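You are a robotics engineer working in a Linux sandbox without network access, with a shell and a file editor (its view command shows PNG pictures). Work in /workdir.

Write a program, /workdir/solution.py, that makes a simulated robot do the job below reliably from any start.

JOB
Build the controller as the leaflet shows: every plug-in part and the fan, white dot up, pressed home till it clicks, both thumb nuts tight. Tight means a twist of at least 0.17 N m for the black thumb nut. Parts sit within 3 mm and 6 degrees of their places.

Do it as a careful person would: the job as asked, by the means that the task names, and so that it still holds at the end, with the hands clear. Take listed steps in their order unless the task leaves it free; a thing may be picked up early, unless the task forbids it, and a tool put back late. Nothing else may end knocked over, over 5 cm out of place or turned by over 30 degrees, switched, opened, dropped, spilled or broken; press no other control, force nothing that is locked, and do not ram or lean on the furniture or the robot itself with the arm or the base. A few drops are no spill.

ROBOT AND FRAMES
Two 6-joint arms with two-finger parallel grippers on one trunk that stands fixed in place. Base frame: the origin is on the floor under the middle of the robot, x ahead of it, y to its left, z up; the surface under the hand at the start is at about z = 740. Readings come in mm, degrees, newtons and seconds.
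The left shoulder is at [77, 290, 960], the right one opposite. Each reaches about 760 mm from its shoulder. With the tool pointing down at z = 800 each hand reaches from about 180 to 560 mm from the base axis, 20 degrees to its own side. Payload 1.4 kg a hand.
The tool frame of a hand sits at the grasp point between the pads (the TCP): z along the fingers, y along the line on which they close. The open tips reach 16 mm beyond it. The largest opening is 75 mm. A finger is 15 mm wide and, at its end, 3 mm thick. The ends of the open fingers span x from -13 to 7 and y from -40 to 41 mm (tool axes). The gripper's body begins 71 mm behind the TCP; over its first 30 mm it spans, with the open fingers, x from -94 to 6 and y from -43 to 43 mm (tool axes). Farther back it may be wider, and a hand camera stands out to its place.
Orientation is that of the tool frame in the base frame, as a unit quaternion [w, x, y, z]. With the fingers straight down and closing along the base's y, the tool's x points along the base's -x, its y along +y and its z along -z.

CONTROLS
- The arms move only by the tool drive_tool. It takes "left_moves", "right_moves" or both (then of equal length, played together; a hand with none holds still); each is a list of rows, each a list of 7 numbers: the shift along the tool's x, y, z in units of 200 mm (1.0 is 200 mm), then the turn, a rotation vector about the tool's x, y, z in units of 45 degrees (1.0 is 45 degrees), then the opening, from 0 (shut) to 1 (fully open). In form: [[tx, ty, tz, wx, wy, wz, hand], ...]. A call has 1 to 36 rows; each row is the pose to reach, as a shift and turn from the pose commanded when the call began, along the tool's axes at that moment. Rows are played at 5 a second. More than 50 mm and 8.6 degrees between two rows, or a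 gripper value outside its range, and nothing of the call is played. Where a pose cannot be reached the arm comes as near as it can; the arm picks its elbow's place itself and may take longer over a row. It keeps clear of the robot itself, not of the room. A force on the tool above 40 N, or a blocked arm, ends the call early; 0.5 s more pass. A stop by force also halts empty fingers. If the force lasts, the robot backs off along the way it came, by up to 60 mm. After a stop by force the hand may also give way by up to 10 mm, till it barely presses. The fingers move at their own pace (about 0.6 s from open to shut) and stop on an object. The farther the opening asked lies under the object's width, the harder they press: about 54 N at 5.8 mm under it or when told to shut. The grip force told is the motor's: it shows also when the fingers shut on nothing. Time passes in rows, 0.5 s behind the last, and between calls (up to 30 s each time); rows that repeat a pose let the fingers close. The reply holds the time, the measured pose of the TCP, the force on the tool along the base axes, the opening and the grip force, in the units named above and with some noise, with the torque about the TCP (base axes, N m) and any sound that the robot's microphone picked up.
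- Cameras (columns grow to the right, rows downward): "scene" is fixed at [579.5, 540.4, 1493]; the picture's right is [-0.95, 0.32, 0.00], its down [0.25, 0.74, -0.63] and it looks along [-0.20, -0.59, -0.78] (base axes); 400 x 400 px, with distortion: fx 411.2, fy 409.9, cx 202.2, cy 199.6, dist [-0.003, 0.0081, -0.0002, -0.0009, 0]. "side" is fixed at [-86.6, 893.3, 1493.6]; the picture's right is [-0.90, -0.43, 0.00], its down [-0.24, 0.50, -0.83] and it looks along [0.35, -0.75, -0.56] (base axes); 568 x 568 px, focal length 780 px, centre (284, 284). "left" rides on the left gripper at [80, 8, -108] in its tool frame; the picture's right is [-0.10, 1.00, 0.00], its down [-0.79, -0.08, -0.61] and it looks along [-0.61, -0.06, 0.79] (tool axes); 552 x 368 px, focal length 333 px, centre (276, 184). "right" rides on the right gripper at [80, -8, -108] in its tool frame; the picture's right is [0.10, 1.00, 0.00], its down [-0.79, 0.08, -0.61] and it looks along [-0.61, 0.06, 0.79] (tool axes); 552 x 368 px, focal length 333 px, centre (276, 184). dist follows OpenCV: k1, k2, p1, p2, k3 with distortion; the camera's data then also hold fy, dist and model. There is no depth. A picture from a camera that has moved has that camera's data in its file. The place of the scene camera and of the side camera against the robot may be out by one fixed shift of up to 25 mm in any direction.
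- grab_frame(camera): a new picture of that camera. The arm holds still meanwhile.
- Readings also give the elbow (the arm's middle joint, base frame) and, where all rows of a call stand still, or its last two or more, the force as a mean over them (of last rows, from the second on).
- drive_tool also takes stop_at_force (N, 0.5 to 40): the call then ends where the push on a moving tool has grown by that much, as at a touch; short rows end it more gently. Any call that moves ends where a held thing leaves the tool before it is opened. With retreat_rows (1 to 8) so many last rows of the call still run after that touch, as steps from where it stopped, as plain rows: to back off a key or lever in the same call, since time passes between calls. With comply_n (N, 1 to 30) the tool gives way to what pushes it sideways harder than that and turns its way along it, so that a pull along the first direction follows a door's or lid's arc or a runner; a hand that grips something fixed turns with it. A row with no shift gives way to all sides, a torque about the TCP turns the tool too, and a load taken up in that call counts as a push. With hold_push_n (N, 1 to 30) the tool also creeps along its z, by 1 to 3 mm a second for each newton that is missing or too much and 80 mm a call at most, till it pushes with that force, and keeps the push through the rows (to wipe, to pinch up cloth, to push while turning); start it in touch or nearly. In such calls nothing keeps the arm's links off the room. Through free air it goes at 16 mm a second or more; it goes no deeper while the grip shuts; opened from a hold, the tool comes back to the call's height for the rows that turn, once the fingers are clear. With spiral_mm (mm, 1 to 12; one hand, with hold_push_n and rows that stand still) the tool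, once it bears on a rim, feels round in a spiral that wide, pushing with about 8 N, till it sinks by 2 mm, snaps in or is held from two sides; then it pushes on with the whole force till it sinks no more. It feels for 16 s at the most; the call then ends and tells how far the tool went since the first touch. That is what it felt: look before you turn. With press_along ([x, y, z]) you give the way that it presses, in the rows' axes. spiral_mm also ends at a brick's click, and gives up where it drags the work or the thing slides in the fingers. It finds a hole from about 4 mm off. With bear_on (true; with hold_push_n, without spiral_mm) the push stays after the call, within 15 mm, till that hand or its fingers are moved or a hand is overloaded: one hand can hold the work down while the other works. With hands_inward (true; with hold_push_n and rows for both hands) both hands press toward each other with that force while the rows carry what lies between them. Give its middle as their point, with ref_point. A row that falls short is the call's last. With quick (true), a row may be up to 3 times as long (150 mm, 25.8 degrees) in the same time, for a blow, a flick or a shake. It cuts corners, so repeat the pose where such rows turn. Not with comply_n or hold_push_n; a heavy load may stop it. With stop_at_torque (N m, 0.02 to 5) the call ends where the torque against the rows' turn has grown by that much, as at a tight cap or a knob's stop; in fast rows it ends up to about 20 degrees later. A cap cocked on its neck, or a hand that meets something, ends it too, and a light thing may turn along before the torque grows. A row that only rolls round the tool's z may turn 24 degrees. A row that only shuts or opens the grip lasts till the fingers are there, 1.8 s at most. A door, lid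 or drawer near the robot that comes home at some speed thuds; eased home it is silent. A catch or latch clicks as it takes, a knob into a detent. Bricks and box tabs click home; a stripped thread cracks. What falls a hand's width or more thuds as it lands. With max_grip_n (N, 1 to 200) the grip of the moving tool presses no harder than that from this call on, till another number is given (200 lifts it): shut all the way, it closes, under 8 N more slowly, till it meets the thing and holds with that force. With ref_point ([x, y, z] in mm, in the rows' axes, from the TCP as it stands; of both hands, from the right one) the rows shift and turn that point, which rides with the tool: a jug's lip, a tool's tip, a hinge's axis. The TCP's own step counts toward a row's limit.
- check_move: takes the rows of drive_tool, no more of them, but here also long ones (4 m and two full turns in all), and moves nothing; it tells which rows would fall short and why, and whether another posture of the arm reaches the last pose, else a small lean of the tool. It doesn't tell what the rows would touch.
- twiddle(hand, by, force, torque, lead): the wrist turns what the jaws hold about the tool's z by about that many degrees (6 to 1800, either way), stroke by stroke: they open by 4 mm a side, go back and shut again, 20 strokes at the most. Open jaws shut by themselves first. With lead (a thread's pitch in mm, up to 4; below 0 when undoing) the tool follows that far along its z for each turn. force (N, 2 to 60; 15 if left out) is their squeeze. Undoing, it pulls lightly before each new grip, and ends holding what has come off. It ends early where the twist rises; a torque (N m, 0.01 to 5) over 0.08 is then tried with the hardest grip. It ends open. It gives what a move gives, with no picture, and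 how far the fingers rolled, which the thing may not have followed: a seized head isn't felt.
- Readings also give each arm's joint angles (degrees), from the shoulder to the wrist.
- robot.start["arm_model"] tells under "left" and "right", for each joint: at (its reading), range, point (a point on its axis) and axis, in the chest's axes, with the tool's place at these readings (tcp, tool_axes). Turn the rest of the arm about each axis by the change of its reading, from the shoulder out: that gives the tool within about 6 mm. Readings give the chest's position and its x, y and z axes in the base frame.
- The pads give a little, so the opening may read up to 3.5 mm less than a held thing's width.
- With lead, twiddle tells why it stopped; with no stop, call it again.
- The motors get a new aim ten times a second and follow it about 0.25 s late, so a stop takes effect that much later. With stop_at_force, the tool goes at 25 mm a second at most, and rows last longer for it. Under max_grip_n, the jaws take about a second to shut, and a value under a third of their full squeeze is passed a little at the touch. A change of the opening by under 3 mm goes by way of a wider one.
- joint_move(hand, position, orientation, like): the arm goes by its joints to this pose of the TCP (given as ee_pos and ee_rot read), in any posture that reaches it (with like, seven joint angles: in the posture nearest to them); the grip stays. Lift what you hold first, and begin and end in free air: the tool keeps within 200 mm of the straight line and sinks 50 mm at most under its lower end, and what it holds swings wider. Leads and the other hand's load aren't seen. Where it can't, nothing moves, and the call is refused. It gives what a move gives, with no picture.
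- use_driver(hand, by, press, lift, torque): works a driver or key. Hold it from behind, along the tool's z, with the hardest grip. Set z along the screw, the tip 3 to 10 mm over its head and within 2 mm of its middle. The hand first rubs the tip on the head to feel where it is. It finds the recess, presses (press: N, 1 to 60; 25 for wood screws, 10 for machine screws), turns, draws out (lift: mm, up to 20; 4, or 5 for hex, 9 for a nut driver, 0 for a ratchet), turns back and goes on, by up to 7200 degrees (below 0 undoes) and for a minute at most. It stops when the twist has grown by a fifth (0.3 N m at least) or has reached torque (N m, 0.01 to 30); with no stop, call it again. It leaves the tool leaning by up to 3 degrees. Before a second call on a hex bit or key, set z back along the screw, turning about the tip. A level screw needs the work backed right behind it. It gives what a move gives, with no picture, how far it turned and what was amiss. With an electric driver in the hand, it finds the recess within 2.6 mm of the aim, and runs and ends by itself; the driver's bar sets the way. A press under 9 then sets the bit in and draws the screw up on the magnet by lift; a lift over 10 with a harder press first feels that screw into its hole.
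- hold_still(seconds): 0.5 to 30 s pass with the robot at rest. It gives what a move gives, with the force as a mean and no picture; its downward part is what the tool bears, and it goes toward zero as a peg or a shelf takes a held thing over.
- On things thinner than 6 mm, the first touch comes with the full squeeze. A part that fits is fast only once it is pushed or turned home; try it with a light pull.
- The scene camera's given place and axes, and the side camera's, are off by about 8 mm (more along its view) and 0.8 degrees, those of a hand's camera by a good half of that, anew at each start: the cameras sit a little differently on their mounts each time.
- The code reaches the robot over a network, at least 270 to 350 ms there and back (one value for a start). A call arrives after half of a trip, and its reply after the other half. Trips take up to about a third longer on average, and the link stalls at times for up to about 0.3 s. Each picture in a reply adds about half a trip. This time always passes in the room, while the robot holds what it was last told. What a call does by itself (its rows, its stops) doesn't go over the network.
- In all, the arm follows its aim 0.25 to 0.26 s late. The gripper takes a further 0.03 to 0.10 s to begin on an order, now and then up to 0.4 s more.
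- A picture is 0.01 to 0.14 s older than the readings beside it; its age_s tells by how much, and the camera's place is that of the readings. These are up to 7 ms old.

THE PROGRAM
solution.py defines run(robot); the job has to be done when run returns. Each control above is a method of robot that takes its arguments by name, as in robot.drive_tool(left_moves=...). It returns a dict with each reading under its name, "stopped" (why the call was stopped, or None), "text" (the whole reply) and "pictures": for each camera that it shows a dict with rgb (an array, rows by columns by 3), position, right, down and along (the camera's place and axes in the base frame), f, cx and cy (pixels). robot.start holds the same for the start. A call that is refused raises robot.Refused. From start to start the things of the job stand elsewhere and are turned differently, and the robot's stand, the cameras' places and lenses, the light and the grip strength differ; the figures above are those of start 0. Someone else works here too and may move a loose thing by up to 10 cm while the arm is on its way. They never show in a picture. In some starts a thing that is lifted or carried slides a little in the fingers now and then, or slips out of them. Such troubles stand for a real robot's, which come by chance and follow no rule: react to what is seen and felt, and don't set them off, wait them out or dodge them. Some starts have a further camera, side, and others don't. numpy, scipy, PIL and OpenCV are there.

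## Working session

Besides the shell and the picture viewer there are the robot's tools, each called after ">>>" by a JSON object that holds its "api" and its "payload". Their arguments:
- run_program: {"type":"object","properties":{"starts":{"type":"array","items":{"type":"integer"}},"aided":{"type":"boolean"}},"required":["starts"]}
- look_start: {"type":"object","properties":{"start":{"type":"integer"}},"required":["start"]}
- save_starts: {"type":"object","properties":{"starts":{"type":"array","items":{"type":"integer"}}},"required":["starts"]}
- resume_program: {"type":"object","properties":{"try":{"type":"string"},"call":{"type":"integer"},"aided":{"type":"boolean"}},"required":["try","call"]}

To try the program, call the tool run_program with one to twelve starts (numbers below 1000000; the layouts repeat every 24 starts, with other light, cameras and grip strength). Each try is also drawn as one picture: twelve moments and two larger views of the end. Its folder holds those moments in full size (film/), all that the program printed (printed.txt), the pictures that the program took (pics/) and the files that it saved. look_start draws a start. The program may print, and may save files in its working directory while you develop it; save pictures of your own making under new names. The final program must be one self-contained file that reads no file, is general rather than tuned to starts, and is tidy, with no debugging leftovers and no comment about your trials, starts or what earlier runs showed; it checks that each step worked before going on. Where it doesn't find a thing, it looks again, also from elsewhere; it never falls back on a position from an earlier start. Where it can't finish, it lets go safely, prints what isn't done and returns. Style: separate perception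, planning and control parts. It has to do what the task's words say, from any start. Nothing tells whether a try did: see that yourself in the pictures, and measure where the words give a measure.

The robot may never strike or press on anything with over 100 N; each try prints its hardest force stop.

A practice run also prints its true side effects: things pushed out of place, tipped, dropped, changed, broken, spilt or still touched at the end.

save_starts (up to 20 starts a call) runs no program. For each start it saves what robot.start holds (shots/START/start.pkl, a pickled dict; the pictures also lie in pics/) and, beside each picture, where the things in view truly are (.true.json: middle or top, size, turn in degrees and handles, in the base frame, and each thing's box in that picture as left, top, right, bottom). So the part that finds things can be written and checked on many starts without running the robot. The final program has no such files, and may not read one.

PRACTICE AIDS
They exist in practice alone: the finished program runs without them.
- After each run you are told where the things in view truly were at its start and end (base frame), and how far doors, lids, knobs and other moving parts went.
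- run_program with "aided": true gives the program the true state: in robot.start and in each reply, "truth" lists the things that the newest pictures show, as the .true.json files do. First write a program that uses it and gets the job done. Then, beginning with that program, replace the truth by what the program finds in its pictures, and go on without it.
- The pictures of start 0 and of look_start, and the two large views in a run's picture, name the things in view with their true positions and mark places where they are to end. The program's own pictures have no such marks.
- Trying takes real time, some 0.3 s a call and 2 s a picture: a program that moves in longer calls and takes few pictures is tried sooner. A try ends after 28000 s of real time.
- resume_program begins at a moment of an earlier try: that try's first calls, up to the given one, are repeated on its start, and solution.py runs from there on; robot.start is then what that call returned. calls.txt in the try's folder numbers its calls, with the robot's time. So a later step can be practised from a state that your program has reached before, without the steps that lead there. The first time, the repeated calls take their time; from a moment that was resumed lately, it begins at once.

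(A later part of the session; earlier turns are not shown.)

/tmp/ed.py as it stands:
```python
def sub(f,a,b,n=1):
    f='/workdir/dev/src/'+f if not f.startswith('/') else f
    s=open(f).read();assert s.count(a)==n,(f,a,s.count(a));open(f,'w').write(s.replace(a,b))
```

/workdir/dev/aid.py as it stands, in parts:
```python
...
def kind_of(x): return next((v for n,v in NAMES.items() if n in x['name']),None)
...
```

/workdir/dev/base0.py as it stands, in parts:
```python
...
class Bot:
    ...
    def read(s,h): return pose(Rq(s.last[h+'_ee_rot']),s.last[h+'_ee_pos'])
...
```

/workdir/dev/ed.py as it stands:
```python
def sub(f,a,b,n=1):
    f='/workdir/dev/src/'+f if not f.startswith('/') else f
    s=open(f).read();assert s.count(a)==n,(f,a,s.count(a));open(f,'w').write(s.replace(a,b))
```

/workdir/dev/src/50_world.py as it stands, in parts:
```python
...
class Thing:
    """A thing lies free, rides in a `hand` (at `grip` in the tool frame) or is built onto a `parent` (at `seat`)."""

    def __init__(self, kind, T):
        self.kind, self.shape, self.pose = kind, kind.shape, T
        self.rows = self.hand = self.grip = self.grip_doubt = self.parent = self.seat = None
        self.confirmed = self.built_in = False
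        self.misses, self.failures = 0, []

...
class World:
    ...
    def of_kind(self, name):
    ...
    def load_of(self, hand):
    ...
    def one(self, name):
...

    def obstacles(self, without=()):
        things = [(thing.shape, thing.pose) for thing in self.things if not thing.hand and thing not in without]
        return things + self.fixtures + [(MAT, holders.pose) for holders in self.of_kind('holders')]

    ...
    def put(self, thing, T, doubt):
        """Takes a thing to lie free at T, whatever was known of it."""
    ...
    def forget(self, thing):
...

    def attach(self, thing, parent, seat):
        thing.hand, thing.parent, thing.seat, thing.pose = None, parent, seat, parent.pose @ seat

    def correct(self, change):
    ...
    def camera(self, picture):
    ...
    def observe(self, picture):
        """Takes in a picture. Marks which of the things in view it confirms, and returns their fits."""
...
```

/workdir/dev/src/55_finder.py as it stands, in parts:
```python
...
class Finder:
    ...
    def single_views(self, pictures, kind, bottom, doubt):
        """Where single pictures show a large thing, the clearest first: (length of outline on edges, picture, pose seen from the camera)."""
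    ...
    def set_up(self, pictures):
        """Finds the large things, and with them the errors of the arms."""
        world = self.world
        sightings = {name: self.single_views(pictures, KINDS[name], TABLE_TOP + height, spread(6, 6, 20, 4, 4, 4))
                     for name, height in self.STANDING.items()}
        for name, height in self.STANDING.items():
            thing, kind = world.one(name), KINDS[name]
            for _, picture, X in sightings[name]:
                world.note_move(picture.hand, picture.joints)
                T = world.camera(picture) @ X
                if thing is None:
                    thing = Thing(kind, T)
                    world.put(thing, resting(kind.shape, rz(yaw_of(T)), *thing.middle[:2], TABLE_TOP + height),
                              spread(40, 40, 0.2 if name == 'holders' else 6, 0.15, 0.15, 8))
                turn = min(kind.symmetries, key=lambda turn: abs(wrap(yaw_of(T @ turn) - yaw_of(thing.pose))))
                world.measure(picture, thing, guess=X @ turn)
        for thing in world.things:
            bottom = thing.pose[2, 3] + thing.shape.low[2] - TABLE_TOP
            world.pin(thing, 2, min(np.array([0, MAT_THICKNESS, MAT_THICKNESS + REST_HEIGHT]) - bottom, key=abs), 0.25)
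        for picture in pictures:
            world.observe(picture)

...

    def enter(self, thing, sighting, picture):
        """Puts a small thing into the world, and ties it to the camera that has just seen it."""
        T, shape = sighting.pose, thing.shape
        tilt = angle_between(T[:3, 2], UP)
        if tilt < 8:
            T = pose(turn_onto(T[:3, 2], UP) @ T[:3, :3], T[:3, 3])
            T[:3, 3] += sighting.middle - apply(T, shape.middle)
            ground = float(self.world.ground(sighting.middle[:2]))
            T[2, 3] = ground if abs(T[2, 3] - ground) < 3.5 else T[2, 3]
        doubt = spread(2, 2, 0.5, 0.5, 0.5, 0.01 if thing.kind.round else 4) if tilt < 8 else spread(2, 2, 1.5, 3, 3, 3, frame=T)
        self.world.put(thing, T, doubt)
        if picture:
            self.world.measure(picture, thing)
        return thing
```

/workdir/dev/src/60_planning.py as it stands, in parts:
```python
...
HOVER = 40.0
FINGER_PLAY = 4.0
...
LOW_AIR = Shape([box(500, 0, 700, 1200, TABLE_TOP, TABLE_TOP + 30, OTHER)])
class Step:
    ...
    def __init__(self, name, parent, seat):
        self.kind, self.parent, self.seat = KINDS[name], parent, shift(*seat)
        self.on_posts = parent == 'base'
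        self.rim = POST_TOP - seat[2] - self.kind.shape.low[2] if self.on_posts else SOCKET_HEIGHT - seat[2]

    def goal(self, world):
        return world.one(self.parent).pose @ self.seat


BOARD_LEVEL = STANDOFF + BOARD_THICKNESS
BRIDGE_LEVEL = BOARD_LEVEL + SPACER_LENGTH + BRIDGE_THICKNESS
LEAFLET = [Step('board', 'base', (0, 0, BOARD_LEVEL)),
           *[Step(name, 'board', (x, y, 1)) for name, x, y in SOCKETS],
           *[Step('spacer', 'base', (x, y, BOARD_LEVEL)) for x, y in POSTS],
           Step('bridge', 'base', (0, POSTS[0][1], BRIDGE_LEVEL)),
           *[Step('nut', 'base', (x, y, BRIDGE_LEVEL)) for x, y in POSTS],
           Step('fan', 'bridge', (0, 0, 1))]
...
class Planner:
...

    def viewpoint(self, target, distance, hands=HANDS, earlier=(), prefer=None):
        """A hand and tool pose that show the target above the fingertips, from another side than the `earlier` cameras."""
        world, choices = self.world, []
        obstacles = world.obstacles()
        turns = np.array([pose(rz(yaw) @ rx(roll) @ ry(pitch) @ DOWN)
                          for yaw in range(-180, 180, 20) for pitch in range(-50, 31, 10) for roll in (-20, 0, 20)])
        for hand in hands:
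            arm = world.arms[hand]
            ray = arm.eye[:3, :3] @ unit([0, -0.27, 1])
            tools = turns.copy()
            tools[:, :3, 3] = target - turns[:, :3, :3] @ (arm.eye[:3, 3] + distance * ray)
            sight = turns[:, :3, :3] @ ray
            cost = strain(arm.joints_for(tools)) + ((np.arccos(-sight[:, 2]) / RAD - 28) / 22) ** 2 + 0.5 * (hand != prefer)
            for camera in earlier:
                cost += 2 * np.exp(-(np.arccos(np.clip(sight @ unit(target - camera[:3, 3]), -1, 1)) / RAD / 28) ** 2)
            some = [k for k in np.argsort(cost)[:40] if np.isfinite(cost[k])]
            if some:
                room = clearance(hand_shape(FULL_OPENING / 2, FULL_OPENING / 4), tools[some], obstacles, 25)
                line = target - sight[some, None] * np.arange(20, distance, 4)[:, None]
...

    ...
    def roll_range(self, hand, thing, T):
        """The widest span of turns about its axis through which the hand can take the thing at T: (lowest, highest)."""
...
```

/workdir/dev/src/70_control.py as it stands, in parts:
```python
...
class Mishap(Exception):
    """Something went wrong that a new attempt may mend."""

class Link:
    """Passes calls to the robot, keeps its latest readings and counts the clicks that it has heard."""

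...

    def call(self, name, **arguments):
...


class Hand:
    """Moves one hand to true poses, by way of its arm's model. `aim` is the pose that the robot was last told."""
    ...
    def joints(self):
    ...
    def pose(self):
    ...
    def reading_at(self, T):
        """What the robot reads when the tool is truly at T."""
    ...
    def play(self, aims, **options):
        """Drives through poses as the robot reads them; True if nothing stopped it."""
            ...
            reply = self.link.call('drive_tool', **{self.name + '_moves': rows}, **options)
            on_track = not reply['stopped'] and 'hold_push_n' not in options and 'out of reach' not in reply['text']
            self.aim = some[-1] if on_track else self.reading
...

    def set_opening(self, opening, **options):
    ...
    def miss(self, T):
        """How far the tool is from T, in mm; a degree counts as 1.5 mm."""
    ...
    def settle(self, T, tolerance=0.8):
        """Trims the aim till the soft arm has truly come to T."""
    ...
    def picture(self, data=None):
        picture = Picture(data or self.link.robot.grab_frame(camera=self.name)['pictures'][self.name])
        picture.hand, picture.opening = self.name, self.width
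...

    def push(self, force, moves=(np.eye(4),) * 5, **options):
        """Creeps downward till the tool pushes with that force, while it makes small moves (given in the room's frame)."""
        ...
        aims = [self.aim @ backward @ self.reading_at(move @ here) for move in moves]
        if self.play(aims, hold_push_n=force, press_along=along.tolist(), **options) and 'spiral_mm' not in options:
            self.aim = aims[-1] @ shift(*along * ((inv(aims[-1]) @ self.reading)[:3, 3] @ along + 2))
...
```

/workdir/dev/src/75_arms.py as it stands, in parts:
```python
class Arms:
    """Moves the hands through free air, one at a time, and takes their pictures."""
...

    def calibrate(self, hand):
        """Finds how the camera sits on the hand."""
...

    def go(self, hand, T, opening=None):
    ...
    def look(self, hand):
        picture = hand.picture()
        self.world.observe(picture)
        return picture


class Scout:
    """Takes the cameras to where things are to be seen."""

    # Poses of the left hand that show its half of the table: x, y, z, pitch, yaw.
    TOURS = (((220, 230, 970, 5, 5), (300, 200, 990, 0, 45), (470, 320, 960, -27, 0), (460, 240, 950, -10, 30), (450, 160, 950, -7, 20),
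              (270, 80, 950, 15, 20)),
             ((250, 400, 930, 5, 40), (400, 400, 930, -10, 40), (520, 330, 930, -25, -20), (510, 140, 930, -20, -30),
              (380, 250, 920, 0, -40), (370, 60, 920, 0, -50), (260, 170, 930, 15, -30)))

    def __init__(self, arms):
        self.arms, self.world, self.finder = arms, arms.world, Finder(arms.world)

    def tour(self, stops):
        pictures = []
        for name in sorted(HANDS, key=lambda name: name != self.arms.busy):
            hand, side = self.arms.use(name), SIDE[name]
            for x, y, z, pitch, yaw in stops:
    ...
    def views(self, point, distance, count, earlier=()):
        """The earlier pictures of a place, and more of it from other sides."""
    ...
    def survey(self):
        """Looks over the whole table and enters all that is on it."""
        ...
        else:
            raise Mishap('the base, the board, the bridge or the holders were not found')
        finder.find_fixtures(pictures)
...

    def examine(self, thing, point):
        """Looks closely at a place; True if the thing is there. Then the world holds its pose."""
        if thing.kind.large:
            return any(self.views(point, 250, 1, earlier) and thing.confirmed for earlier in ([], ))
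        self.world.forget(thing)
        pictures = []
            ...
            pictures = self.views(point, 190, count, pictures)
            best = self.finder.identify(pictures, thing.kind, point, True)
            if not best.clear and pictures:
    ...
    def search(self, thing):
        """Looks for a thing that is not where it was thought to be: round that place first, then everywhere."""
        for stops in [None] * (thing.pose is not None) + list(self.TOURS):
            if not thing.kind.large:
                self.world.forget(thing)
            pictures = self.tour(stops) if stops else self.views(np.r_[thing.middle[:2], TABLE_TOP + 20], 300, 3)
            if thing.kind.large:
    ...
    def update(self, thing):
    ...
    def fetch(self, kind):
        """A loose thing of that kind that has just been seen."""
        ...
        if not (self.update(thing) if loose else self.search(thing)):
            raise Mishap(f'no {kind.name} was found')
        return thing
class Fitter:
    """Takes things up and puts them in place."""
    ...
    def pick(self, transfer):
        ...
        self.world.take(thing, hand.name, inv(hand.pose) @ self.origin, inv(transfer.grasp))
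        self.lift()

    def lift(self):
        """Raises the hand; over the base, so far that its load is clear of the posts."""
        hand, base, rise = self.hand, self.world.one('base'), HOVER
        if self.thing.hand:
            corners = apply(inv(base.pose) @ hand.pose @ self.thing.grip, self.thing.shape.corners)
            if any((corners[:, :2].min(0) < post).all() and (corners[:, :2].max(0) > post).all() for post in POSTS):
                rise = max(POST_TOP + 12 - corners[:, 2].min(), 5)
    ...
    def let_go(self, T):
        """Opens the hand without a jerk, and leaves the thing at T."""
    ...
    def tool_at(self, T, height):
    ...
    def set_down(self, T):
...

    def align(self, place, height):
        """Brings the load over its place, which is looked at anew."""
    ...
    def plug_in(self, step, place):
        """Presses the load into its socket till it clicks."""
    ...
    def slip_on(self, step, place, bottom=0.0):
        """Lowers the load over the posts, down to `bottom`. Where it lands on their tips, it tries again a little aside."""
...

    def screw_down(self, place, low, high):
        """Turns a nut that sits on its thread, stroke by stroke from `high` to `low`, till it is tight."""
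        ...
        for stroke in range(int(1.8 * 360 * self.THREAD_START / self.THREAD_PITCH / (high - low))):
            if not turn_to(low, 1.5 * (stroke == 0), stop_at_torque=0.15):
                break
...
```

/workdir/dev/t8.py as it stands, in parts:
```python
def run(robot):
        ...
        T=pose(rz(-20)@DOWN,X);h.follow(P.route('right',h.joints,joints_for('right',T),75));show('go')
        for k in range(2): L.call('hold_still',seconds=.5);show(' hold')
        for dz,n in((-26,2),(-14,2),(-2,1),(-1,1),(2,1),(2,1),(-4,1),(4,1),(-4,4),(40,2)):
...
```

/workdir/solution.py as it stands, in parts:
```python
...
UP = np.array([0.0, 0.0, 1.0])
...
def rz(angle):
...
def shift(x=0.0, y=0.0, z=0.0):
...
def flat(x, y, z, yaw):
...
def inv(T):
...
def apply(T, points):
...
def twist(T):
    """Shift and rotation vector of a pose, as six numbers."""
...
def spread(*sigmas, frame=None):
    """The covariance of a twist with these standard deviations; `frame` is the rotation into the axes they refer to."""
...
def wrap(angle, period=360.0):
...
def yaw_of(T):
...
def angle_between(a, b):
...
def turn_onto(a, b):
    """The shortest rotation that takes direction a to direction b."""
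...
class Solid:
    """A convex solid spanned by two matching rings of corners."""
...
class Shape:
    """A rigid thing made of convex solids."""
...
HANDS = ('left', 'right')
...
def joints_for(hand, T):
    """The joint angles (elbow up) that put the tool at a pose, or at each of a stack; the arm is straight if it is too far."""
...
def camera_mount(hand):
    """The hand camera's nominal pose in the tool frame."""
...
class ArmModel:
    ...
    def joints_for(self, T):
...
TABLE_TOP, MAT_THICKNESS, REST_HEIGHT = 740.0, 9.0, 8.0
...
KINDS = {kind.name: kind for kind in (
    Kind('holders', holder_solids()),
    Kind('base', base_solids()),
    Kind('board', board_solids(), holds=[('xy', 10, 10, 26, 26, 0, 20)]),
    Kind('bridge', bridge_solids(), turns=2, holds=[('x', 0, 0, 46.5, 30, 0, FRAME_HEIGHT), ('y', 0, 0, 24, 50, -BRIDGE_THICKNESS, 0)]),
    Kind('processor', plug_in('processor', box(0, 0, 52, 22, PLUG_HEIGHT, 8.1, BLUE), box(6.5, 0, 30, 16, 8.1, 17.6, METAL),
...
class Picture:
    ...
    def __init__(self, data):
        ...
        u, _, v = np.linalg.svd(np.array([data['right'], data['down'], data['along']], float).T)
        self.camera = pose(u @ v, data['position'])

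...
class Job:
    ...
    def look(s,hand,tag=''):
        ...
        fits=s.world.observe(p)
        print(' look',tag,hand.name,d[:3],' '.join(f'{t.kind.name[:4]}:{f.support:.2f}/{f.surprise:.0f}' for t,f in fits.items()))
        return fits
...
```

```bash
cd /workdir/dev; python3 - <<'E'
from ed import sub
sub('50_world.py','''    def obstacles(self''','''    def lacks(self, kind):
        return len(self.of_kind(kind.name)) < kind.count

    def assembly(self):
        """The base and the plates that are built onto it, from the bottom up."""
        return self.of_kind('base') + [thing for name in ('board', 'bridge') for thing in self.of_kind(name) if thing.built_in]

    def obstacles(self''')
sub('50_world.py','''    def attach(self, thing, parent, seat):
        thing.hand, thing.parent, thing.seat, thing.pose = None, parent, seat, parent.pose @ seat
''','''    def take(self, thing, hand, found, planned):
        """A hand has shut on a thing that it `found` at this pose. The pads have drawn it into line, as was `planned`."""
        middle = apply(found, thing.shape.middle)
        middle[1] = apply(planned, thing.shape.middle)[1]
        R = turn_onto(found[:3, :3] @ planned[1, :3], [0, 1, 0]) @ found[:3, :3]
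        thing.hand, thing.grip = hand, pose(R, middle - R @ thing.shape.middle)
        thing.grip_doubt = spread(1, 0.4, 0.7, 0.8, 1, 0.8, frame=thing.grip)

    def build_in(self, thing, parent, seat):
        """A plate stays a landmark of its own; a small thing goes with its parent from now on."""
        thing.built_in = True
        if not thing.kind.large:
            thing.parent, thing.seat, thing.pose = parent, seat, parent.pose @ seat
''')
sub('55_finder.py','''        for thing in world.things:
            bottom = thing.pose[2, 3] + thing.shape.low[2] - TABLE_TOP
''','''        if any(world.lacks(KINDS[name]) for name in self.STANDING):
            return False
        world.rests = [(thing.shape, thing.pose) for thing in world.of_kind('board') + world.of_kind('bridge')]
        for thing in world.things:
            bottom = thing.pose[2, 3] + thing.shape.low[2] - TABLE_TOP
''')
sub('55_finder.py','''            world.observe(picture)

''','''            world.observe(picture)
        return True

    def relocate(self, pictures, thing):
        """Finds a large thing anew. What is built together with it has moved along."""
        world, kind = self.world, thing.kind
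        together = world.assembly() if thing in world.assembly() else []
        bottom = thing.pose[2, 3] + kind.shape.low[2] if together else TABLE_TOP + MAT_THICKNESS + 4
        for _, picture, X in self.single_views(pictures, kind, bottom, spread(6, 6, 20, 6, 6, 4))[:1]:
            T = picture.camera @ X
            T = min(T @ kind.symmetries, key=lambda turned: abs(wrap(yaw_of(turned) - yaw_of(thing.pose))))
            move = flat(*T[:2, 3], thing.pose[2, 3], yaw_of(T)) @ inv(flat(*thing.pose[:3, 3], yaw_of(thing.pose)))
            for member in together:
                world.put(member, move @ member.pose, spread(3, 3, 0.3, 0.15, 0.15, 1.5))
            if not together:
                world.put(thing, T, spread(3, 3, 4, 2, 2, 1.5))
            return True
        return False

''')
sub('55_finder.py','''    def enter(self, thing, sighting, picture):
        """Puts a small thing into the world, and ties it to the camera that has just seen it."""''','''    def enter(self, thing, sighting, picture=None):
        """Puts a small thing into the world, and ties it to the camera if one has just seen it."""''')
sub('60_planning.py','''        self.on_posts = parent == 'base'
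''','''        self.on_posts, self.screwed = parent == 'base', name == 'nut'
''')
sub('60_planning.py','''        return world.one(self.parent).pose @ self.seat
''','''        return world.one(self.parent).pose @ self.seat

    def is_met(self, world, thing):
        off = inv(self.goal(world)) @ thing.pose
        return np.linalg.norm(off[:3, 3]) < 2.8 and angle_between(off[:3, 2], UP) < 5
''')
sub('60_planning.py',"def viewpoint(self, target, distance, hands=HANDS, earlier=(), prefer=None):","def viewpoint(self, target, distance, earlier, prefer):")
sub('60_planning.py',"        for hand in hands:\n","        for hand in HANDS:\n")
sub('60_planning.py',"tools[some], obstacles, 25)","tools[some], obstacles + [(LOW_AIR, np.eye(4))], 25)")

sub('75_arms.py','''            return any(self.views(point, 250, 1, earlier) and thing.confirmed for earlier in ([], ))
''','''            return self.confirm(thing, 250)
''')
sub('75_arms.py','''    def examine(self, thing, point):
''','''    def confirm(self, thing, distance):
        """Whether a new picture, or a second one, shows the thing where it is thought to be."""
        thing.confirmed, pictures = False, []
        for _ in range(2):
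            pictures = pictures if thing.confirmed else self.views(thing.middle, distance, 1, pictures)
        return thing.confirmed

    def examine(self, thing, point):
''')
sub('75_arms.py','''            if not thing.kind.large:
                self.world.forget(thing)
            pictures''','''            if thing not in self.world.assembly():
                self.world.forget(thing)
            pictures''')
s=open('src/75_arms.py').read()
a=s.index('    def screw_down(')
s=s[:a]+'''    def screw_down(self, low, high):
        """Turns a nut that sits on its thread, in strokes between the wrist's limits, till it is tight."""
        hand, grip, frame = self.hand, self.thing.grip, self.hand.pose @ self.thing.grip
        frame, angle, frictions = flat(*frame[:3, 3], yaw_of(frame) - high), high, []

        def tool(yaw, sink=0.0):
            return shift(z=-sink) @ frame @ pose(rz(yaw)) @ inv(grip)

        def turn_to(end, press=0.0, **options):
            nonlocal frame, angle
            yaws = np.linspace(angle, end, int((angle - end) / 8) + 2)[1:]
            free = hand.play([hand.reading_at(tool(yaw, press + (angle - yaw) / 360 * self.THREAD_PITCH)) for yaw in yaws], **options)
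            if not free:
                end = low - 30 + (yaw_of(inv(frame) @ hand.pose @ grip) - low + 30) % 360
            frame, angle = shift(z=(end - angle) / 360 * self.THREAD_PITCH) @ frame, end
            return free

        def make_room():
            nonlocal angle
            if angle < low + 8:
                hand.opening = self.width + 2 * FINGER_PLAY + 2
                hand.play([hand.reading_at(tool(yaw)) for yaw in (angle, *np.linspace(angle, high, int((high - angle) / 20) + 2))])
                hand.settle(tool(high), 1)
                hand.set_opening(0)
                angle = high

        for stroke in range(int(2 * 360 * self.THREAD_START / self.THREAD_PITCH / (high - low))):
            make_room()
            if turn_to(low, 1.5 * (stroke == 0), stop_at_torque=0.15):
                frictions.append(hand.torque)
                continue
            for _ in range(16):
                make_room()
                turn_to(angle - 5)
                hand.play([hand.aim] * 3)
                if hand.torque > self.TIGHT + max(np.median(frictions or [0.1]), 0):
                    return True
        return False

    def mount(self, step, turn):
        """Takes the load to its place, makes it fast there and lets go. Returns how it is turned in its seat."""
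        hand, thing, tight = self.hand, self.thing, True
        if step.screwed:
            low, high = self.planner.roll_range(hand.name, thing, shift(z=4) @ step.goal(self.world))
            if high - low < 60:
                raise Mishap('the wrist has no room to turn the nut')
            turn = pose(rz(high))

        def place():
            return step.goal(self.world) @ turn

        thing.failures.append((hand.name, self.tool_at(place(), 0)))
        self.arms.go(hand, self.tool_at(place(), step.rim + 18))
        if step.screwed:
            self.slip_on(step, place, self.THREAD_START)
            tight = self.screw_down(low, high)
        elif step.on_posts:
            self.slip_on(step, place)
            hand.push(5)
        else:
            self.plug_in(step, place)
        self.let_go(place())
        self.arms.look(hand)
        if not tight:
            raise Defeat('a nut did not get tight')
        return turn

    def recover(self):
        """Ends a failed attempt with the hand empty and in free air. Returns the thing if it has slipped out."""
        hand, thing, lost = self.hand, self.thing, None
        if hand and thing.hand and hand.width < 1.5:
            thing.pose, lost = hand.pose @ thing.grip, thing
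            self.world.forget(thing)
        for hand in self.arms.hands.values():
            if hand.pose[2, 3] < TABLE_TOP + 110 or self.world.load_of(hand.name):
                self.lift(hand)
        if thing and thing.hand:
            self.set_down(self.origin)
        return lost
'''
open('src/75_arms.py','w').write(s)
sub('75_arms.py','''    def lift(self):
        """Raises the hand; over the base, so far that its load is clear of the posts."""
        hand, base, rise = self.hand, self.world.one('base'), HOVER
        if self.thing.hand:
            corners = apply(inv(base.pose) @ hand.pose @ self.thing.grip, self.thing.shape.corners)
''','''    def lift(self, hand):
        """Raises a hand; over the posts, so far that its load is clear of them."""
        load, rise = self.world.load_of(hand.name), HOVER
        if load:
            corners = apply(inv(self.world.one('base').pose) @ hand.pose @ load.grip, load.shape.corners)
''')
sub('75_arms.py',"        self.lift()\n","        self.lift(hand)\n",2)
sub('70_control.py','''class Link:''','''class Defeat(Exception):
    """The job cannot go on."""


class Link:''')
sub('75_arms.py',"raise Mishap('the base, the board","raise Defeat('the base, the board")
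sub('75_arms.py',"raise Mishap(f'no {kind.name} was found')","raise Mishap(f'no {kind.name} was found')")
E
cat > src/80_job.py <<'E'


# ======================================================================================================================
# The job
# ======================================================================================================================

class Job:
    ATTEMPTS = 12

    def __init__(self, robot):
        self.arms = Arms(robot)
        self.world, self.scout, self.fitter = self.arms.world, Scout(self.arms), Fitter(self.arms)
        self.open_steps = list(LEAFLET)

    def prepare(self):
        for hand in self.arms.hands.values():
            self.arms.calibrate(hand)
        self.scout.survey()

    def build(self):
        while self.open_steps:
            self.install(self.open_steps[0])
            self.open_steps.pop(0)

    def install(self, step):
        trouble = 'it did not come to sit in its place'
        for _ in range(self.ATTEMPTS):
            try:
                if self.attempt(step):
                    return
            except Mishap as mishap:
                trouble = str(mishap)
                print(f'Trying again: {trouble}.')
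                self.recover()
        raise Defeat(trouble)

    def attempt(self, step):
        """Carries a thing one stage toward its place; True once it is seen or felt to sit there."""
        world, thing = self.world, self.scout.fetch(step.kind)
        transfer = self.arms.planner.transfer(thing, step.goal(world), step.rim + 18, step.screwed)
        if transfer is None:
            thing.failures.append((HANDS[0], np.eye(4)))
            raise Mishap(f'there is no way to take the {step.kind.name}')
        self.fitter.pick(transfer)
        if not transfer.final:
            self.fitter.set_down(transfer.target @ transfer.leave)
            return False
        turn = self.fitter.mount(step, transfer.leave)
        if step.on_posts and not step.screwed:
            if not thing.confirmed:
                self.scout.confirm(thing, 230)
            if thing.misses > 1 or not step.is_met(world, thing):
                return False
        world.build_in(thing, world.one(step.parent), step.seat @ turn)
        return True

    def recover(self):
        """Empties the hands, and finds what has been dropped or shifted."""
        for _ in range(3):
            try:
                lost = self.fitter.recover()
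                if lost:
                    self.scout.search(lost)
                if all(thing.misses for thing in self.world.assembly()):
                    self.scout.update(self.world.assembly()[-1])
                return
            except Mishap as mishap:
                print(f'While making good: {mishap}.')
        raise Defeat('the hands could not be freed')

    def wind_up(self):
        """Leaves both hands empty and clear of the work."""
        for action in (self.fitter.put_down_here, *[functools.partial(self.arms.park, hand) for hand in self.arms.hands.values()]):
            try:
                action()
            except Mishap as mishap:
                print(f'While clearing the hands: {mishap}.')


def run(robot):
    job = Job(robot)
    try:
        job.prepare()
        job.build()
    except (Defeat, Mishap) as reason:
        print(f'Stopped, because {reason}.')
    job.wind_up()
    print('Not done: ' + ', '.join(step.kind.name for step in job.open_steps) if job.open_steps else 'The controller is built.')
E
python3 - <<'E'
from ed import sub
sub('75_arms.py','''    def align(self''','''    def put_down_here(self):
        """Lowers whatever is still held till it rests, and lets go."""
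        if self.thing and self.thing.hand:
            for _ in range(4):
                self.hand.push(4, [np.eye(4)] * 20)
            self.let_go(self.hand.pose @ self.thing.grip)

    def align(self''')
E
cat > log.py <<'E'
import sys, os, traceback
LOG=open('log.txt','w');STATE=dict(calls=0,truth=None,job=None,pics=[],cpu=time.process_time())
def say(*a): print(*a,file=LOG,flush=True)
def short(r,h):
    t=' '.join(l for l in r['text'].splitlines() if not any(l.startswith(k) for k in('left_','right_','chest','clock','truth')))
    t=re.sub(r"(left|right) joints allow a turn about the tool's z of: \[[^]]*\]|stopped in row.*|the (left|right) tool went since the first touch:",'',t)
    t=re.sub(r'stops so far: \d+, the hardest at','max',t)
    return f"F{np.round(r[h+'_wrist_force']).astype(int)} Tz{r[h+'_ft_torque'][2]} w{r[h+'_grip_width']} {re.sub(r'stopped in row|; the commanded.*','',r['stopped'] or '')} {' '.join(t.split())[:150]}"
def true_of(name,near):
    c=[x for x in STATE['truth'] or [] if kind_of(x)==name]
    return min(c,key=lambda x:np.linalg.norm(np.array(x['centre'])-near)) if c else None
def vs_truth(th,P=None):
    W=STATE['job'].world;P=th.pose if P is None else P;m=apply(P,th.shape.middle);x=true_of(th.kind.name,m)
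    if not x: return ''
    return f" [err {(m-x['centre']).round(1)} y{0 if th.kind.round else wrap(yaw_of(P)-x['yaw'],360/len(th.kind.symmetries)):.0f} t{angle_between(P[:3,2],UP):.0f}/{x['tilt']:.0f}]"
def hook(cls,name,before=None,after=None):
    f=getattr(cls,name)
    def g(self,*a,**k):
        if before: before(self,*a,**k)
        r=f(self,*a,**k)
        if after: after(self,r,*a,**k)
        return r
    setattr(cls,name,g)
def _call(s,r,name,**k):
    STATE['calls']+=1
    h='left' if 'left_moves' in k else 'right'
    if (r['stopped'] and 'spiral_mm' not in k) or 'out of reach' in r['text'] or 'thud' in r['text']: say(f'   ! c{STATE["calls"]}',short(r,h))
hook(Link,'call',after=_call)
def _picture(self,data=None):
    r=self.link.robot.grab_frame(camera=self.name);STATE['calls']+=1;STATE['truth']=r.get('truth');STATE['data']=r['pictures'][self.name]
    return _old_picture(self,STATE['data'])
_old_picture=Hand.picture;Hand.picture=_picture
def _observe(s,fits,p):
    if hasattr(p,'logged'): return
    p.logged=1;load=s.load_of(p.hand)
    d=STATE['data'];STATE['pics'].append(dict(call=STATE['calls'],hand=p.hand,opening=p.opening,camera=p.camera,truth=STATE['truth'],joints=p.joints,eye=s.arms[p.hand].eye,
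        data={k:(np.asarray(v) if k!='rgb' else cv2.imencode('.png',np.asarray(v))[1]) for k,v in d.items() if k in('rgb','f','cx','cy','right','down','along','position')},
        things=[(t.kind.name,t.pose if not t.hand else p.camera@inv(s.arms[p.hand].eye)@t.grip,t.hand,t.built_in) for t in s.things]))
    say(f'   look#{len(STATE["pics"])-1} c{STATE["calls"]} {p.hand[0]}',' '.join(f'{"*" if t.hand else ""}{t.kind.name[:3]}{f.support*100:.0f}'+(f'/{f.surprise:.0f}' if f.surprise>9 else '') for t,f in fits.items()),
        vs_truth(load,p.camera@inv(s.arms[p.hand].eye)@load.grip) if load else '')
hook(World,'observe',after=_observe)
hook(Finder,'identify',after=lambda s,r,pics,kind,pt,lean: lean and say(f'   identify {kind.name} {pt.round()} -> {r.middle.round()} merit {r.merit:.2f} tilt {angle_between(r.pose[:3,2],UP):.0f}'))
hook(Finder,'enter',after=lambda s,r,th,si,p=None: say(f'  enter {th.kind.name} {th.middle.round()} m{si.merit:.2f}',vs_truth(th)))
hook(Scout,'search',before=lambda s,th: say('  SEARCH',th.kind.name),after=lambda s,r,th: say('  search ->',r))
hook(Arms,'calibrate',after=lambda s,r,h: say('eye',h.name,twist(inv(camera_mount(h.name))@h.arm.eye)))
hook(Arms,'go',after=lambda s,r,h,T,o=None: h.miss(T)>10 and say(f'   go miss {h.miss(T):.0f}',T[:3,3].round(),h.joints.round()))
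def _pick(s,tr):
    T=tr.thing.pose@tr.take@tr.grasp;say(f'  pick c{STATE["calls"]} {tr.hand} final={tr.final} w{tr.width} at{T[:3,3].round()} lean{angle_between(T[:3,2],-UP):.0f} q{s.world.arms[tr.hand].joints_for(T).round()} grasp{tr.grasp[:3,3].round(1)}'+('' if tr.final else f' to{tr.target[:3,3].round()} tilt{angle_between(tr.target[:3,2],UP):.0f}'))
hook(Fitter,'pick',before=_pick)
hook(World,'take',after=lambda s,r,th,h,found,planned: say(f'   shut w{STATE["job"].arms.hands[h].width} off',twist(found@inv(planned))[:3].round(1),vs_truth(th)))
def _push(s,r,force,*a,**k):
    J=STATE['job'];th=J.world.load_of(s.name);st=J.open_steps[0]
    if th:
        P=inv(st.goal(J.world))@s.pose@th.grip;say(f'    push{force} c{STATE["calls"]}',P[:3,3].round(1),'' if th.kind.round else f'y{wrap(yaw_of(P),90):.1f}',short(r,s.name))
hook(Hand,'push',after=_push)
def _play(s,r,aims,**k):
    J=STATE['job'];th=J.world.load_of(s.name)
    if th and th.kind.name=='nut' and ('stop_at_torque' in k or (len(aims)==3 and aims[0] is aims[1])):
        P=inv(J.open_steps[0].goal(J.world))@s.pose@th.grip;say(f'    turn{len(aims)}',P[:3,3].round(1),short(s.link.reply,s.name))
hook(Hand,'play',after=_play)
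def _mounted(s,r,step,turn):
    say('   left at',twist(inv(step.goal(s.world)@r)@s.thing.pose).round(1),s.thing.confirmed,vs_truth(s.thing))
hook(Fitter,'mount',after=_mounted)
def _freeze(J):
    W=J.world;ix=lambda t:None if t is None else W.things.index(t)
    return dict(cov=W.cov,arms={h:(a.errors,a.eye) for h,a in W.arms.items()},last=W.last_joints,fix=[([(s.corners,s.stuff) for s in sh.solids],T) for sh,T in W.fixtures],
      rests=[(n,T) for n,(sh,T) in zip(('board','bridge'),W.rests)],table=W.table_points,left=len(J.open_steps),busy=J.arms.busy,hands={h:(x.opening,x.aim) for h,x in J.arms.hands.items()},
      things=[(t.kind.name,t.pose,t.rows,ix(t.parent),t.seat,t.built_in,t.misses,t.failures) for t in W.things])
def thaw(W,C):
    W.cov,W.last_joints,W.table_points=C['cov'].copy(),dict(C['last']),C['table']
    for h,(e,y) in C['arms'].items(): W.arms[h].errors,W.arms[h].eye=e.copy(),y
    W.fixtures=[(Shape([Solid(c[:len(c)//2],c[len(c)//2:],st) for c,st in so]),T) for so,T in C['fix']];W.rests=[(KINDS[n].shape,T) for n,T in C['rests']]
    W.things=[Thing(KINDS[x[0]],x[1]) for x in C['things']]
    for t,x in zip(W.things,C['things']): t.rows,t.parent,t.seat,t.built_in,t.misses,t.failures=x[2],None if x[3] is None else W.things[x[3]],x[4],x[5],x[6],list(x[7])
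def _attempt(s,step):
    say(f'== {step.kind.name} c{STATE["calls"]} t{s.arms.link.reply["clock"]:.0f} cpu{time.process_time()-STATE["cpu"]:.0f}')
    pickle.dump(_freeze(s),open(f'state{STATE["calls"]}.pkl','wb'))
hook(Job,'attempt',before=_attempt)
def _init(s,r,robot): STATE['job']=s;STATE['truth']=robot.start.get('truth')
hook(Job,'__init__',after=_init)
if 'RESUME' in globals():
    def _prepare(s):
        C=pickle.load(open(f'/workdir/runs/{RESUME[0]}/state{RESUME[1]}.pkl','rb'));thaw(s.world,C);STATE['calls']=RESUME[1]
        s.open_steps=LEAFLET[-C['left']:];s.arms.busy=C['busy'];s.arms.link.call('hold_still',seconds=.5)
        for h,(o,a) in C['hands'].items(): s.arms.hands[h].opening,s.arms.hands[h].aim=o,a
    Job.prepare=_prepare
_run=run;_print=print
def print(*a,**k):
    if 'file' in k: return _print(*a,**k)
    _print(*a,**k);say('PRINT',*a)
def run(robot):
    try: _run(robot)
    except Exception: say(traceback.format_exc());_print(traceback.format_exc()[-600:])
    finally:
        say(f'END c{STATE["calls"]} t{STATE["job"].arms.link.reply["clock"]:.0f} cpu{time.process_time()-STATE["cpu"]:.0f}');pickle.dump(STATE['pics'],open('pics.pkl','wb'))
E
python3 build.py aid.py log.py; python3 -m pyflakes /workdir/solution.py 2>&1 | head; df -h /workdir | tail -1; du -sh /workdir/runs
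```

```text
2256 lines
python3.13: No module named pyflakes
/dev/vda        252G  2.3G   79G   3% /
660M	/workdir/runs
```

>>> {"api": "run_program", "payload": {"starts": [0,26], "aided": true}}

```text
start 0: the program ran to its end; ended at 1548 s after 740 calls; force stops 0; side effects: none; picture: runs/020_start0/film.png
truly, at the start (base frame, mm): grey controller base middle [411.0, -73.0, 788.0], turned -90.0 degrees; green main board middle [551.0, -105.0, 768.0], turned -90.0 degrees; white spacer middle [350.0, 204.0, 771.0], turned 10.0 degrees; white spacer middle [318.0, -196.0, 762.0], turned 159.0 degrees; grey fan bridge middle [377.0, -309.0, 761.0], turned -90.0 degrees; processor module middle [325.0, 287.0, 749.0], turned -14.0 degrees; purple driver module middle [522.0, 210.0, 759.0], turned 82.0 degrees; purple driver module middle [607.0, 195.0, 759.0], turned 104.0 degrees; purple driver module middle [473.0, 159.0, 759.0], turned 160.0 degrees; yellow relay middle [358.0, 67.0, 760.0], turned -130.0 degrees; red fuse middle [375.0, 136.0, 759.0], turned -20.0 degrees; orange terminal middle [304.0, -67.0, 751.0], turned -30.0 degrees; orange terminal middle [439.0, 202.0, 760.0], turned 117.0 degrees; black thumb nut middle [573.0, -259.0, 756.0], turned -153.0 degrees; black thumb nut middle [583.0, -364.0, 756.0], turned 148.0 degrees; black fan middle [448.0, -271.0, 759.0], turned 37.0 degrees
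truly, at the end (base frame, mm): grey controller base middle [413.0, -72.0, 788.0], turned -91.0 degrees; green main board middle [413.0, -73.0, 776.0], turned -91.0 degrees; white spacer middle [417.0, -164.0, 789.0], turned 36.0 degrees; white spacer middle [421.0, 20.0, 789.0], turned 112.0 degrees; grey fan bridge middle [419.0, -73.0, 816.0], turned 89.0 degrees; processor module middle [447.0, -30.0, 777.0], turned -91.0 degrees; purple driver module middle [381.0, -43.0, 778.0], turned 89.0 degrees; purple driver module middle [382.0, -7.0, 778.0], turned 89.0 degrees; purple driver module middle [381.0, -79.0, 778.0], turned 89.0 degrees; yellow relay middle [448.0, -125.0, 779.0], turned -90.0 degrees; red fuse middle [414.0, -127.0, 779.0], turned -91.0 degrees; orange terminal middle [376.0, -153.0, 779.0], turned 89.0 degrees; orange terminal middle [376.0, -117.0, 779.0], turned 89.0 degrees; black thumb nut middle [420.0, 20.0, 822.0], turned 30.0 degrees; black thumb nut middle [417.0, -164.0, 822.0], turned 140.0 degrees; black fan middle [419.0, -73.0, 825.0], turned 0.0 degrees
Trying again: a thing has slipped out of the fingers.
The controller is built.

start 26: the program ran to its end; ended at 256 s after 125 calls; force stops 0; side effects: none; picture: runs/020_start26/film.png
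truly, at the start (base frame, mm): grey controller base middle [411.0, -123.0, 788.0], turned -90.0 degrees; green main board middle [551.0, -155.0, 768.0], turned -90.0 degrees; white spacer middle [309.0, 50.0, 762.0], turned 95.0 degrees; white spacer middle [318.0, 99.0, 762.0], turned -49.0 degrees; grey fan bridge middle [377.0, -359.0, 761.0], turned -90.0 degrees; processor module middle [624.0, 110.0, 755.0], turned -149.0 degrees; purple driver module middle [355.0, 119.0, 759.0], turned -102.0 degrees; purple driver module middle [432.0, 61.0, 759.0], turned 136.0 degrees; purple driver module middle [610.0, 2.0, 759.0], turned -149.0 degrees; yellow relay middle [458.0, 7.0, 760.0], turned -14.0 degrees; red fuse middle [362.0, 21.0, 759.0], turned -121.0 degrees; orange terminal middle [260.0, -144.0, 751.0], turned -21.0 degrees; orange terminal middle [453.0, -264.0, 760.0], turned -47.0 degrees; black thumb nut middle [451.0, -404.0, 756.0], turned -93.0 degrees; black thumb nut middle [271.0, -404.0, 747.0], turned -28.0 degrees; black fan middle [471.0, -321.0, 759.0], turned -54.0 degrees
truly, at the end (base frame, mm): grey controller base middle [411.0, -123.0, 788.0], turned -90.0 degrees; green main board middle [411.0, -122.0, 776.0], turned -90.0 degrees; white spacer middle [309.0, 50.0, 762.0], turned 95.0 degrees; white spacer middle [318.0, 99.0, 762.0], turned -49.0 degrees; grey fan bridge middle [377.0, -359.0, 761.0], turned -90.0 degrees; processor module middle [625.0, 110.0, 755.0], turned -149.0 degrees; purple driver module middle [355.0, 119.0, 759.0], turned -102.0 degrees; purple driver module middle [432.0, 61.0, 759.0], turned 136.0 degrees; purple driver module middle [610.0, 2.0, 759.0], turned -149.0 degrees; yellow relay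 middle [458.0, 7.0, 760.0], turned -14.0 degrees; red fuse middle [362.0, 21.0, 759.0], turned -121.0 degrees; orange terminal middle [260.0, -144.0, 751.0], turned -21.0 degrees; orange terminal middle [453.0, -264.0, 760.0], turned -47.0 degrees; black thumb nut middle [451.0, -404.0, 756.0], turned -93.0 degrees; black thumb nut middle [271.0, -404.0, 747.0], turned -28.0 degrees; black fan middle [471.0, -321.0, 759.0], turned -54.0 degrees
Trying again: there is no way to take the processor.
Trying again: there is no way to take the processor.
Trying again: there is no way to take the processor.
Trying again: there is no way to take the processor.
Trying again: there is no way to take the processor.
Trying again: there is no way to take the processor.
Trying again: there is no way to take the processor.
Trying again: there is no way to take the processor.
Trying again: there is no way to take the processor.
Trying again: there is no way to take the processor.
Trying again: there is no way to take the processor.
Trying again: there is no way to take the processor.
Stopped, because there is no way to take the processor.
Not done: processor, driver, driver, driver, fuse, relay, terminal, terminal, spacer, spacer, bridge, nut, nut, fan
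```

```bash
cd /workdir; cut -c1-170 runs/020_start0/log.txt | sed -n 1,135p
```

```text
eye left [-1.59 -3.24  4.84 -0.17  0.02  0.05]
eye right [ 1.14 -0.49  2.47 -0.12  0.03  0.13]
   look#0 c3 l  
   look#1 c5 l  
   look#2 c7 l  
   look#3 c9 l  
   look#4 c11 l  
   look#5 c13 l  
   look#6 c16 r  
   look#7 c18 r  
   look#8 c20 r  
   look#9 c22 r  
   look#10 c24 r  
   look#11 c26 r  
  enter fan [ 441. -283.  759.] m1.98  [err [ -6.5 -11.8  -0.3] y-1 t0/0]
  enter nut [ 567. -274.  756.] m1.99  [err [ -6.2 -15.   -0. ] y0 t0/0]
  enter nut [ 574. -379.  756.] m1.99  [err [ -8.7 -15.   -0. ] y0 t0/0]
  enter processor [332. 278. 749.] m1.38  [err [ 6.6 -8.9 -0.2] y-2 t0/0]
  enter driver [612. 179. 759.] m1.93  [err [  5.  -15.7  -0.4] y-2 t0/0]
  enter driver [527. 196. 759.] m1.91  [err [  4.9 -13.5  -0.4] y-2 t0/0]
  enter driver [476. 147. 759.] m1.88  [err [  3.3 -12.   -0.4] y-1 t0/0]
  enter fuse [378. 126. 759.] m1.72  [err [ 3.1 -9.6 -0.2] y-1 t0/0]
  enter relay [359.  57. 760.] m1.98  [err [ 0.8 -9.6 -0. ] y-2 t0/0]
  enter terminal [443. 191. 760.] m1.94  [err [  4.4 -11.2  -0.2] y-1 t0/0]
  enter terminal [302. -76. 751.] m1.61  [err [-2.5 -8.6 -0.2] y-1 t0/0]
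  enter spacer [ 312. -204.  762.] m2.31  [err [-5.5 -8.5  0. ] y0 t0/0]
  enter spacer [353. 194. 771.] m2.02  [err [ 3.  -9.5 -0. ] y0 t0/0]
== board c26 t39 cpu20
   look#12 c28 r bas81 boa88 
  pick c28 right final=True w26.0 at[ 553. -129.  783.] lean20 q[20. 58. 63. 39. 95. 20.] grasp[10.   4.5 24.2]
   look#13 c30 r boa91 
   shut w25.4 off [ 0.6  0.2 -0.2]  [err [ -2.6 -14.5  -0.1] y-1 t0/0]
   look#14 c41 r *boa85 nut82 dri79  [err [ -1.7 -11.   -0.5] y-2 t0/0]
   look#15 c44 r *boa85 nut88 dri81  [err [ -2.4 -10.8  -1.2] y-1 t0/0]
    push4 c46 [-1.3 -0.1 48.8] y0.2 F[0 0 8] Tz0.02 w25.5  
    push4 c47 [-1.6  0.1 47.6] y0.0 F[ 1 -1  4] Tz0.08 w25.5  
    push4 c48 [-2.3 -0.9 47.1] y-0.1 F[-3 -3  2] Tz0.09 w25.5  
    push4 c49 [-2.4 -0.6 47.4] y0.3 F[-2 -1  4] Tz0.05 w25.5  
    push4 c50 [-1.6  0.2 47.5] y0.1 F[ 0 -1  4] Tz0.08 w25.5  
    push4 c51 [-1.6  0.  46.7] y0.0 F[ 1 -3  6] Tz0.14 w25.5  
   look#16 c54 r *boa84 nut70 dri70  [err [ -2.5 -10.7  -1.1] y-1 t1/1]
    push4 c57 [ 0.8  0.  48.2] y0.4 F[0 1 3] Tz-0.03 w25.5  
    push4 c58 [ 1.3  0.3 47.7] y0.4 F[0 1 3] Tz-0.06 w25.5  
    push4 c59 [ 1.3  0.3 47.5] y0.4 F[-3  0  3] Tz-0.04 w25.5  
    push4 c60 [ 1.   0.4 46.5] y0.6 F[0 3 8] Tz-0.1 w25.5  
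    push4 c61 [ 0.7  0.4 46.2] y0.4 F[-3  0  0] Tz-0.06 w25.5  
   look#17 c64 r *boa85 dri77 nut91  [err [ -2.5 -11.2  -0.8] y-2 t1/1]
   look#18 c68 r *boa85 nut81 dri79  [err [ -2.7 -12.1  -0.1] y-2 t0/0]
    push4 c71 [-0.7 -0.5 50.4] y0.1 F[ 0  0 -1] Tz0.01 w25.5  
    push4 c72 [-0.5 -0.  48.3] y0.2 F[0 3 6] Tz-0.05 w25.5  
    push4 c73 [-0.8 -0.6 21.1] y0.2 F[ 2  0 -1] Tz-0.04 w25.5  
    push4 c74 [-0.5 -0.3 -0.4] y0.3 F[2 2 6] Tz-0.05 w25.5  
    push5 c75 [-0.2 -0.1 -0.4] y0.2 F[1 0 4] Tz0.03 w25.5  
   look#19 c79 r boa91 bas67 hol91 nut80 dri83 
   left at [-0.   0.3 -0.  -0.  -0.   0.4] True  [err [ -2.3 -11.4  -0.2] y-1 t0/0]
== processor c79 t168 cpu26
   look#20 c82 l hol88 spa62 fus67 dri86 ter92 
   look#21 c84 l hol88 spa79 dri87 ter81 fus77 
   identify processor [332. 278. 749.] -> [332. 278. 749.] merit 1.30 tilt 0
  enter processor [333. 278. 749.] m1.30  [err [ 7.5 -9.1 -0.2] y-1 t0/0]
  pick c84 left final=True w16.0 at[329. 279. 768.] lean15 q[  2.  18. 139.  11.  86. -13.] grasp[-4.1  0.  27.8]
   look#22 c86 l pro67 spa27 bas80 fus70 dri86 rel83 
   shut w16.7 off [ 0.  0. -0.]  [err [ 7.2 -9.2 -0.3] y-1 t1/0]
   look#23 c96 l *pro65 bas65 boa77 spa13 ter74  [err [ -1.2 -11.1   0.1] y-1 t0/0]
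   look#24 c98 l *pro71 bas65 boa83 spa5 ter75 fan94 nut88  [err [ -1.  -11.2  -0.5] y-1 t1/1]
    push25 c102 [-0.8 -0.2 -1.1] y0.0 F[-2  3 -1] Tz-0.04 w16.7  5 (left hand): it sank and bears again, or is held from two sides [-0.4, 0.6, -4.8] heard: snap
   look#25 c106 l boa88 bas63 pro78 spa15 ter69 fan93 nut77 
   left at [-0.1 -0.4 -0.   0.6 -0.1 -0.6] True  [err [ -1.5 -11.5  -0.3] y-2 t1/1]
== driver c106 t215 cpu31
   look#26 c108 l bri93 bas76 boa74/9 fan96 ter82 nut77 nut85 
   look#27 c111 r bri76 bas86 spa7 ter82 rel83 
   identify spacer [ 312. -204.  762.] -> [ 313. -205.  762.] merit 2.24 tilt 0
  enter spacer [ 313. -206.  762.] m2.24  [err [-5.3 -9.8 -0. ] y0 t0/0]
   look#28 c114 l hol84 dri77 dri88 
   look#29 c116 l dri84 
   identify driver [612. 180. 758.] -> [612. 179. 758.] merit 1.88 tilt 0
  enter driver [612. 179. 759.] m1.88  [err [  5.1 -16.2  -0.3] y-2 t0/0]
  pick c116 left final=True w13.7 at[608. 178. 777.] lean25 q[12. 65. 52. 41. 99. 22.] grasp[ 0.   4.3 27.8]
   look#30 c118 l dri91 
   shut w13.0 off [ 0.5 -0.7 -0.5]  [err [  5.2 -16.3  -0.3] y-2 t0/0]
   look#31 c131 l *dri64 bas84 boa76/9 hol89 rel74 dri88 nut91  [err [ -0.5 -10.2  -0.8] y-1 t0/1]
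    push25 c135 [-1.6  2.5 -1.9] y-0.2 F[0 0 3] Tz0.02 w12.9  5 (left hand): it sank and bears again, or is held from two sides [-0.1, -0.3, -4.8] heard: snap
   look#32 c139 l boa87 bas83 hol89 dri96 dri89 nut87 
   left at [-0.1 -0.1 -0.2  0.3 -0.1 -0.6] True  [err [ -0.8 -10.2  -0.5] y-1 t0/0]
== driver c139 t282 cpu37
   look#33 c141 l hol88 ter90 dri86 
   look#34 c143 l hol95 
   identify driver [527. 196. 759.] -> [527. 197. 758.] merit 1.86 tilt 0
  enter driver [527. 197. 759.] m1.86  [err [  4.9 -13.4  -0.4] y-2 t0/0]
  pick c143 left final=True w13.7 at[523. 197. 776.] lean15 q[11. 51. 78. 38. 89.  1.] grasp[ 0.   4.  26.6]
   look#35 c145 l hol87 dri76 dri81 
   shut w13.0 off [ 0.   0.6 -0.2]  [err [  4.9 -13.4  -0.4] y-2 t0/0]
   look#36 c157 l *dri74 bas82 boa86 hol89 nut78  [err [ -2.3 -10.4   0.1] y-1 t0/1]
   look#37 c160 l *dri73 bas82 boa86 hol88 rel81 nut86  [err [-2.2 -9.9 -0.1] y-2 t0/1]
   look#38 c162 l *dri72 bas78 boa85 hol89 rel84 nut86  [err [-2.5 -9.9  0.4] y-1 t0/1]
    push25 c166 [ 0.5 -1.3 -1.5] y-0.6 F[-1  2  3] Tz-0.01 w12.9  5 (left hand): it sank and bears again, or is held from two sides [-0.1, 0.1, -5.0] heard: snap
   look#39 c170 l bas79 boa89 hol91 dri96 rel85 nut79 
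   left at [-0.3 -0.1 -0.4  0.2 -0.3 -0.2] True  [err [ -1.6 -10.5  -0.7] y-1 t0/0]
== driver c170 t336 cpu44
   look#40 c172 l hol93 fus83 rel87 
   look#41 c174 l hol93 ter87 
   identify driver [477. 147. 759.] -> [477. 147. 758.] merit 1.83 tilt 0
  enter driver [476. 147. 759.] m1.83  [err [  3.5 -12.3  -0.3] y-1 t0/0]
  pick c174 left final=True w13.7 at[475. 143. 776.] lean15 q[ 19.  49.  82.  51. 104.  88.] grasp[ 0.   4.  26.6]
   look#42 c176 l hol89 dri89 ter85 
   shut w13.0 off [ 0.1 -0.2  0.2]  [err [  3.5 -12.2  -0.4] y-1 t0/0]
   look#43 c187 l *dri65 bas78 boa83 hol88 nut79 nut87  [err [-2.9 -9.9  0.7] y-0 t0/1]
   look#44 c191 l *dri68 bas79 boa85 hol89 nut84 nut84  [err [-3.3 -9.9  0.3] y-0 t0/1]
    push25 c195 [-0.6 -1.5 -1.1] y-0.2 F[-2  2  2] Tz0.0 w12.9  5 (left hand): it sank and bears again, or is held from two sides [-0.9, 0.5, -5.2] heard: snap
   look#45 c199 l bas78 boa85 hol90 dri94 nut83 nut90 
   left at [ 0.2  0.1 -0.3  0.  -0.  -0.5] True  [err [ -2.5 -10.   -0.6] y-1 t0/0]
== fuse c199 t386 cpu51
   look#46 c201 l hol94 rel68 ter87 
   look#47 c203 l bas89 boa73 spa57 rel90 
   identify fuse [378. 126. 759.] -> [378. 126. 758.] merit 1.87 tilt 1
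  enter fuse [378. 126. 759.] m1.87  [err [  2.9 -10.   -0.2] y-1 t0/0]
  pick c203 right final=True w6.0 at[377. 126. 777.] lean15 q[ 63.  69.  47.  61. 102. -95.] grasp[ 1.2  0.  27.7]
   look#48 c206 r spa44 ter85 rel96 fus92 
   shut w5.0 off [-0.5 -1.9 -3.5]  [err [ 3.1 -9.8 -0.1] y-1 t0/0]
   look#49 c217 r *fus91 bas95 boa68 spa39 ter79  [err [ -3.1 -11.4  -2. ] y-1 t1/1]
    push25 c221 [ 3.   0.1 -0.3] y0.3 F[1 1 5] Tz-0.06 w5.0  5 (right hand): it sank and bears again, or is held from two sides [0.1, 0.3, -4.1] heard: snap
   look#50 c225 r bas95 boa63 spa46 fus97 ter75 
   left at [-0.7  0.1 -0.3 -0.1 -0.1  0.2] True  [err [ -3.4 -10.6  -1.5] y-2 t0/2]
== relay c225 t440 cpu55
   look#51 c227 r hol93 spa37 ter78 
   look#52 c229 r hol92 boa91 bas80 ter76 
   identify relay [359.  57. 760.] -> [360.  58. 759.] merit 1.87 tilt 0
  enter relay [359.  58. 760.] m1.87  [err [ 1.1 -9.3  0. ] y-2 t0/0]
  pick c229 right final=True w15.5 at[357.  56. 778.] lean10 q[51. 53. 73. 42. 88.  2.] grasp[-2.6  0.  28.9]
   look#53 c231 r bas79 hol93 rel90 spa68 
   shut w14.5 off [ 2.  -0.3  0.6]  [err [ 1.2 -9.4 -0.2] y-2 t0/0]
   look#54 c243 r *rel77 boa77 bas53 ter80  [err [ -3.7 -10.6  -1.2] y-1 t1/0]
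   look#55 c247 r *rel77 boa82 bas50 ter78  [err [ -3.5 -10.4  -1.1] y-1 t1/1]
   look#56 c251 r *rel78 boa83 bas75 ter80  [err [-4.2 -9.7 -0.7] y-1 t1/0]
    push25 c255 [-2.3  1.6  4. ] y-0.3 F[0 1 8] Tz-0.02 w14.4  [0.0, 0.8, 0.0]
```

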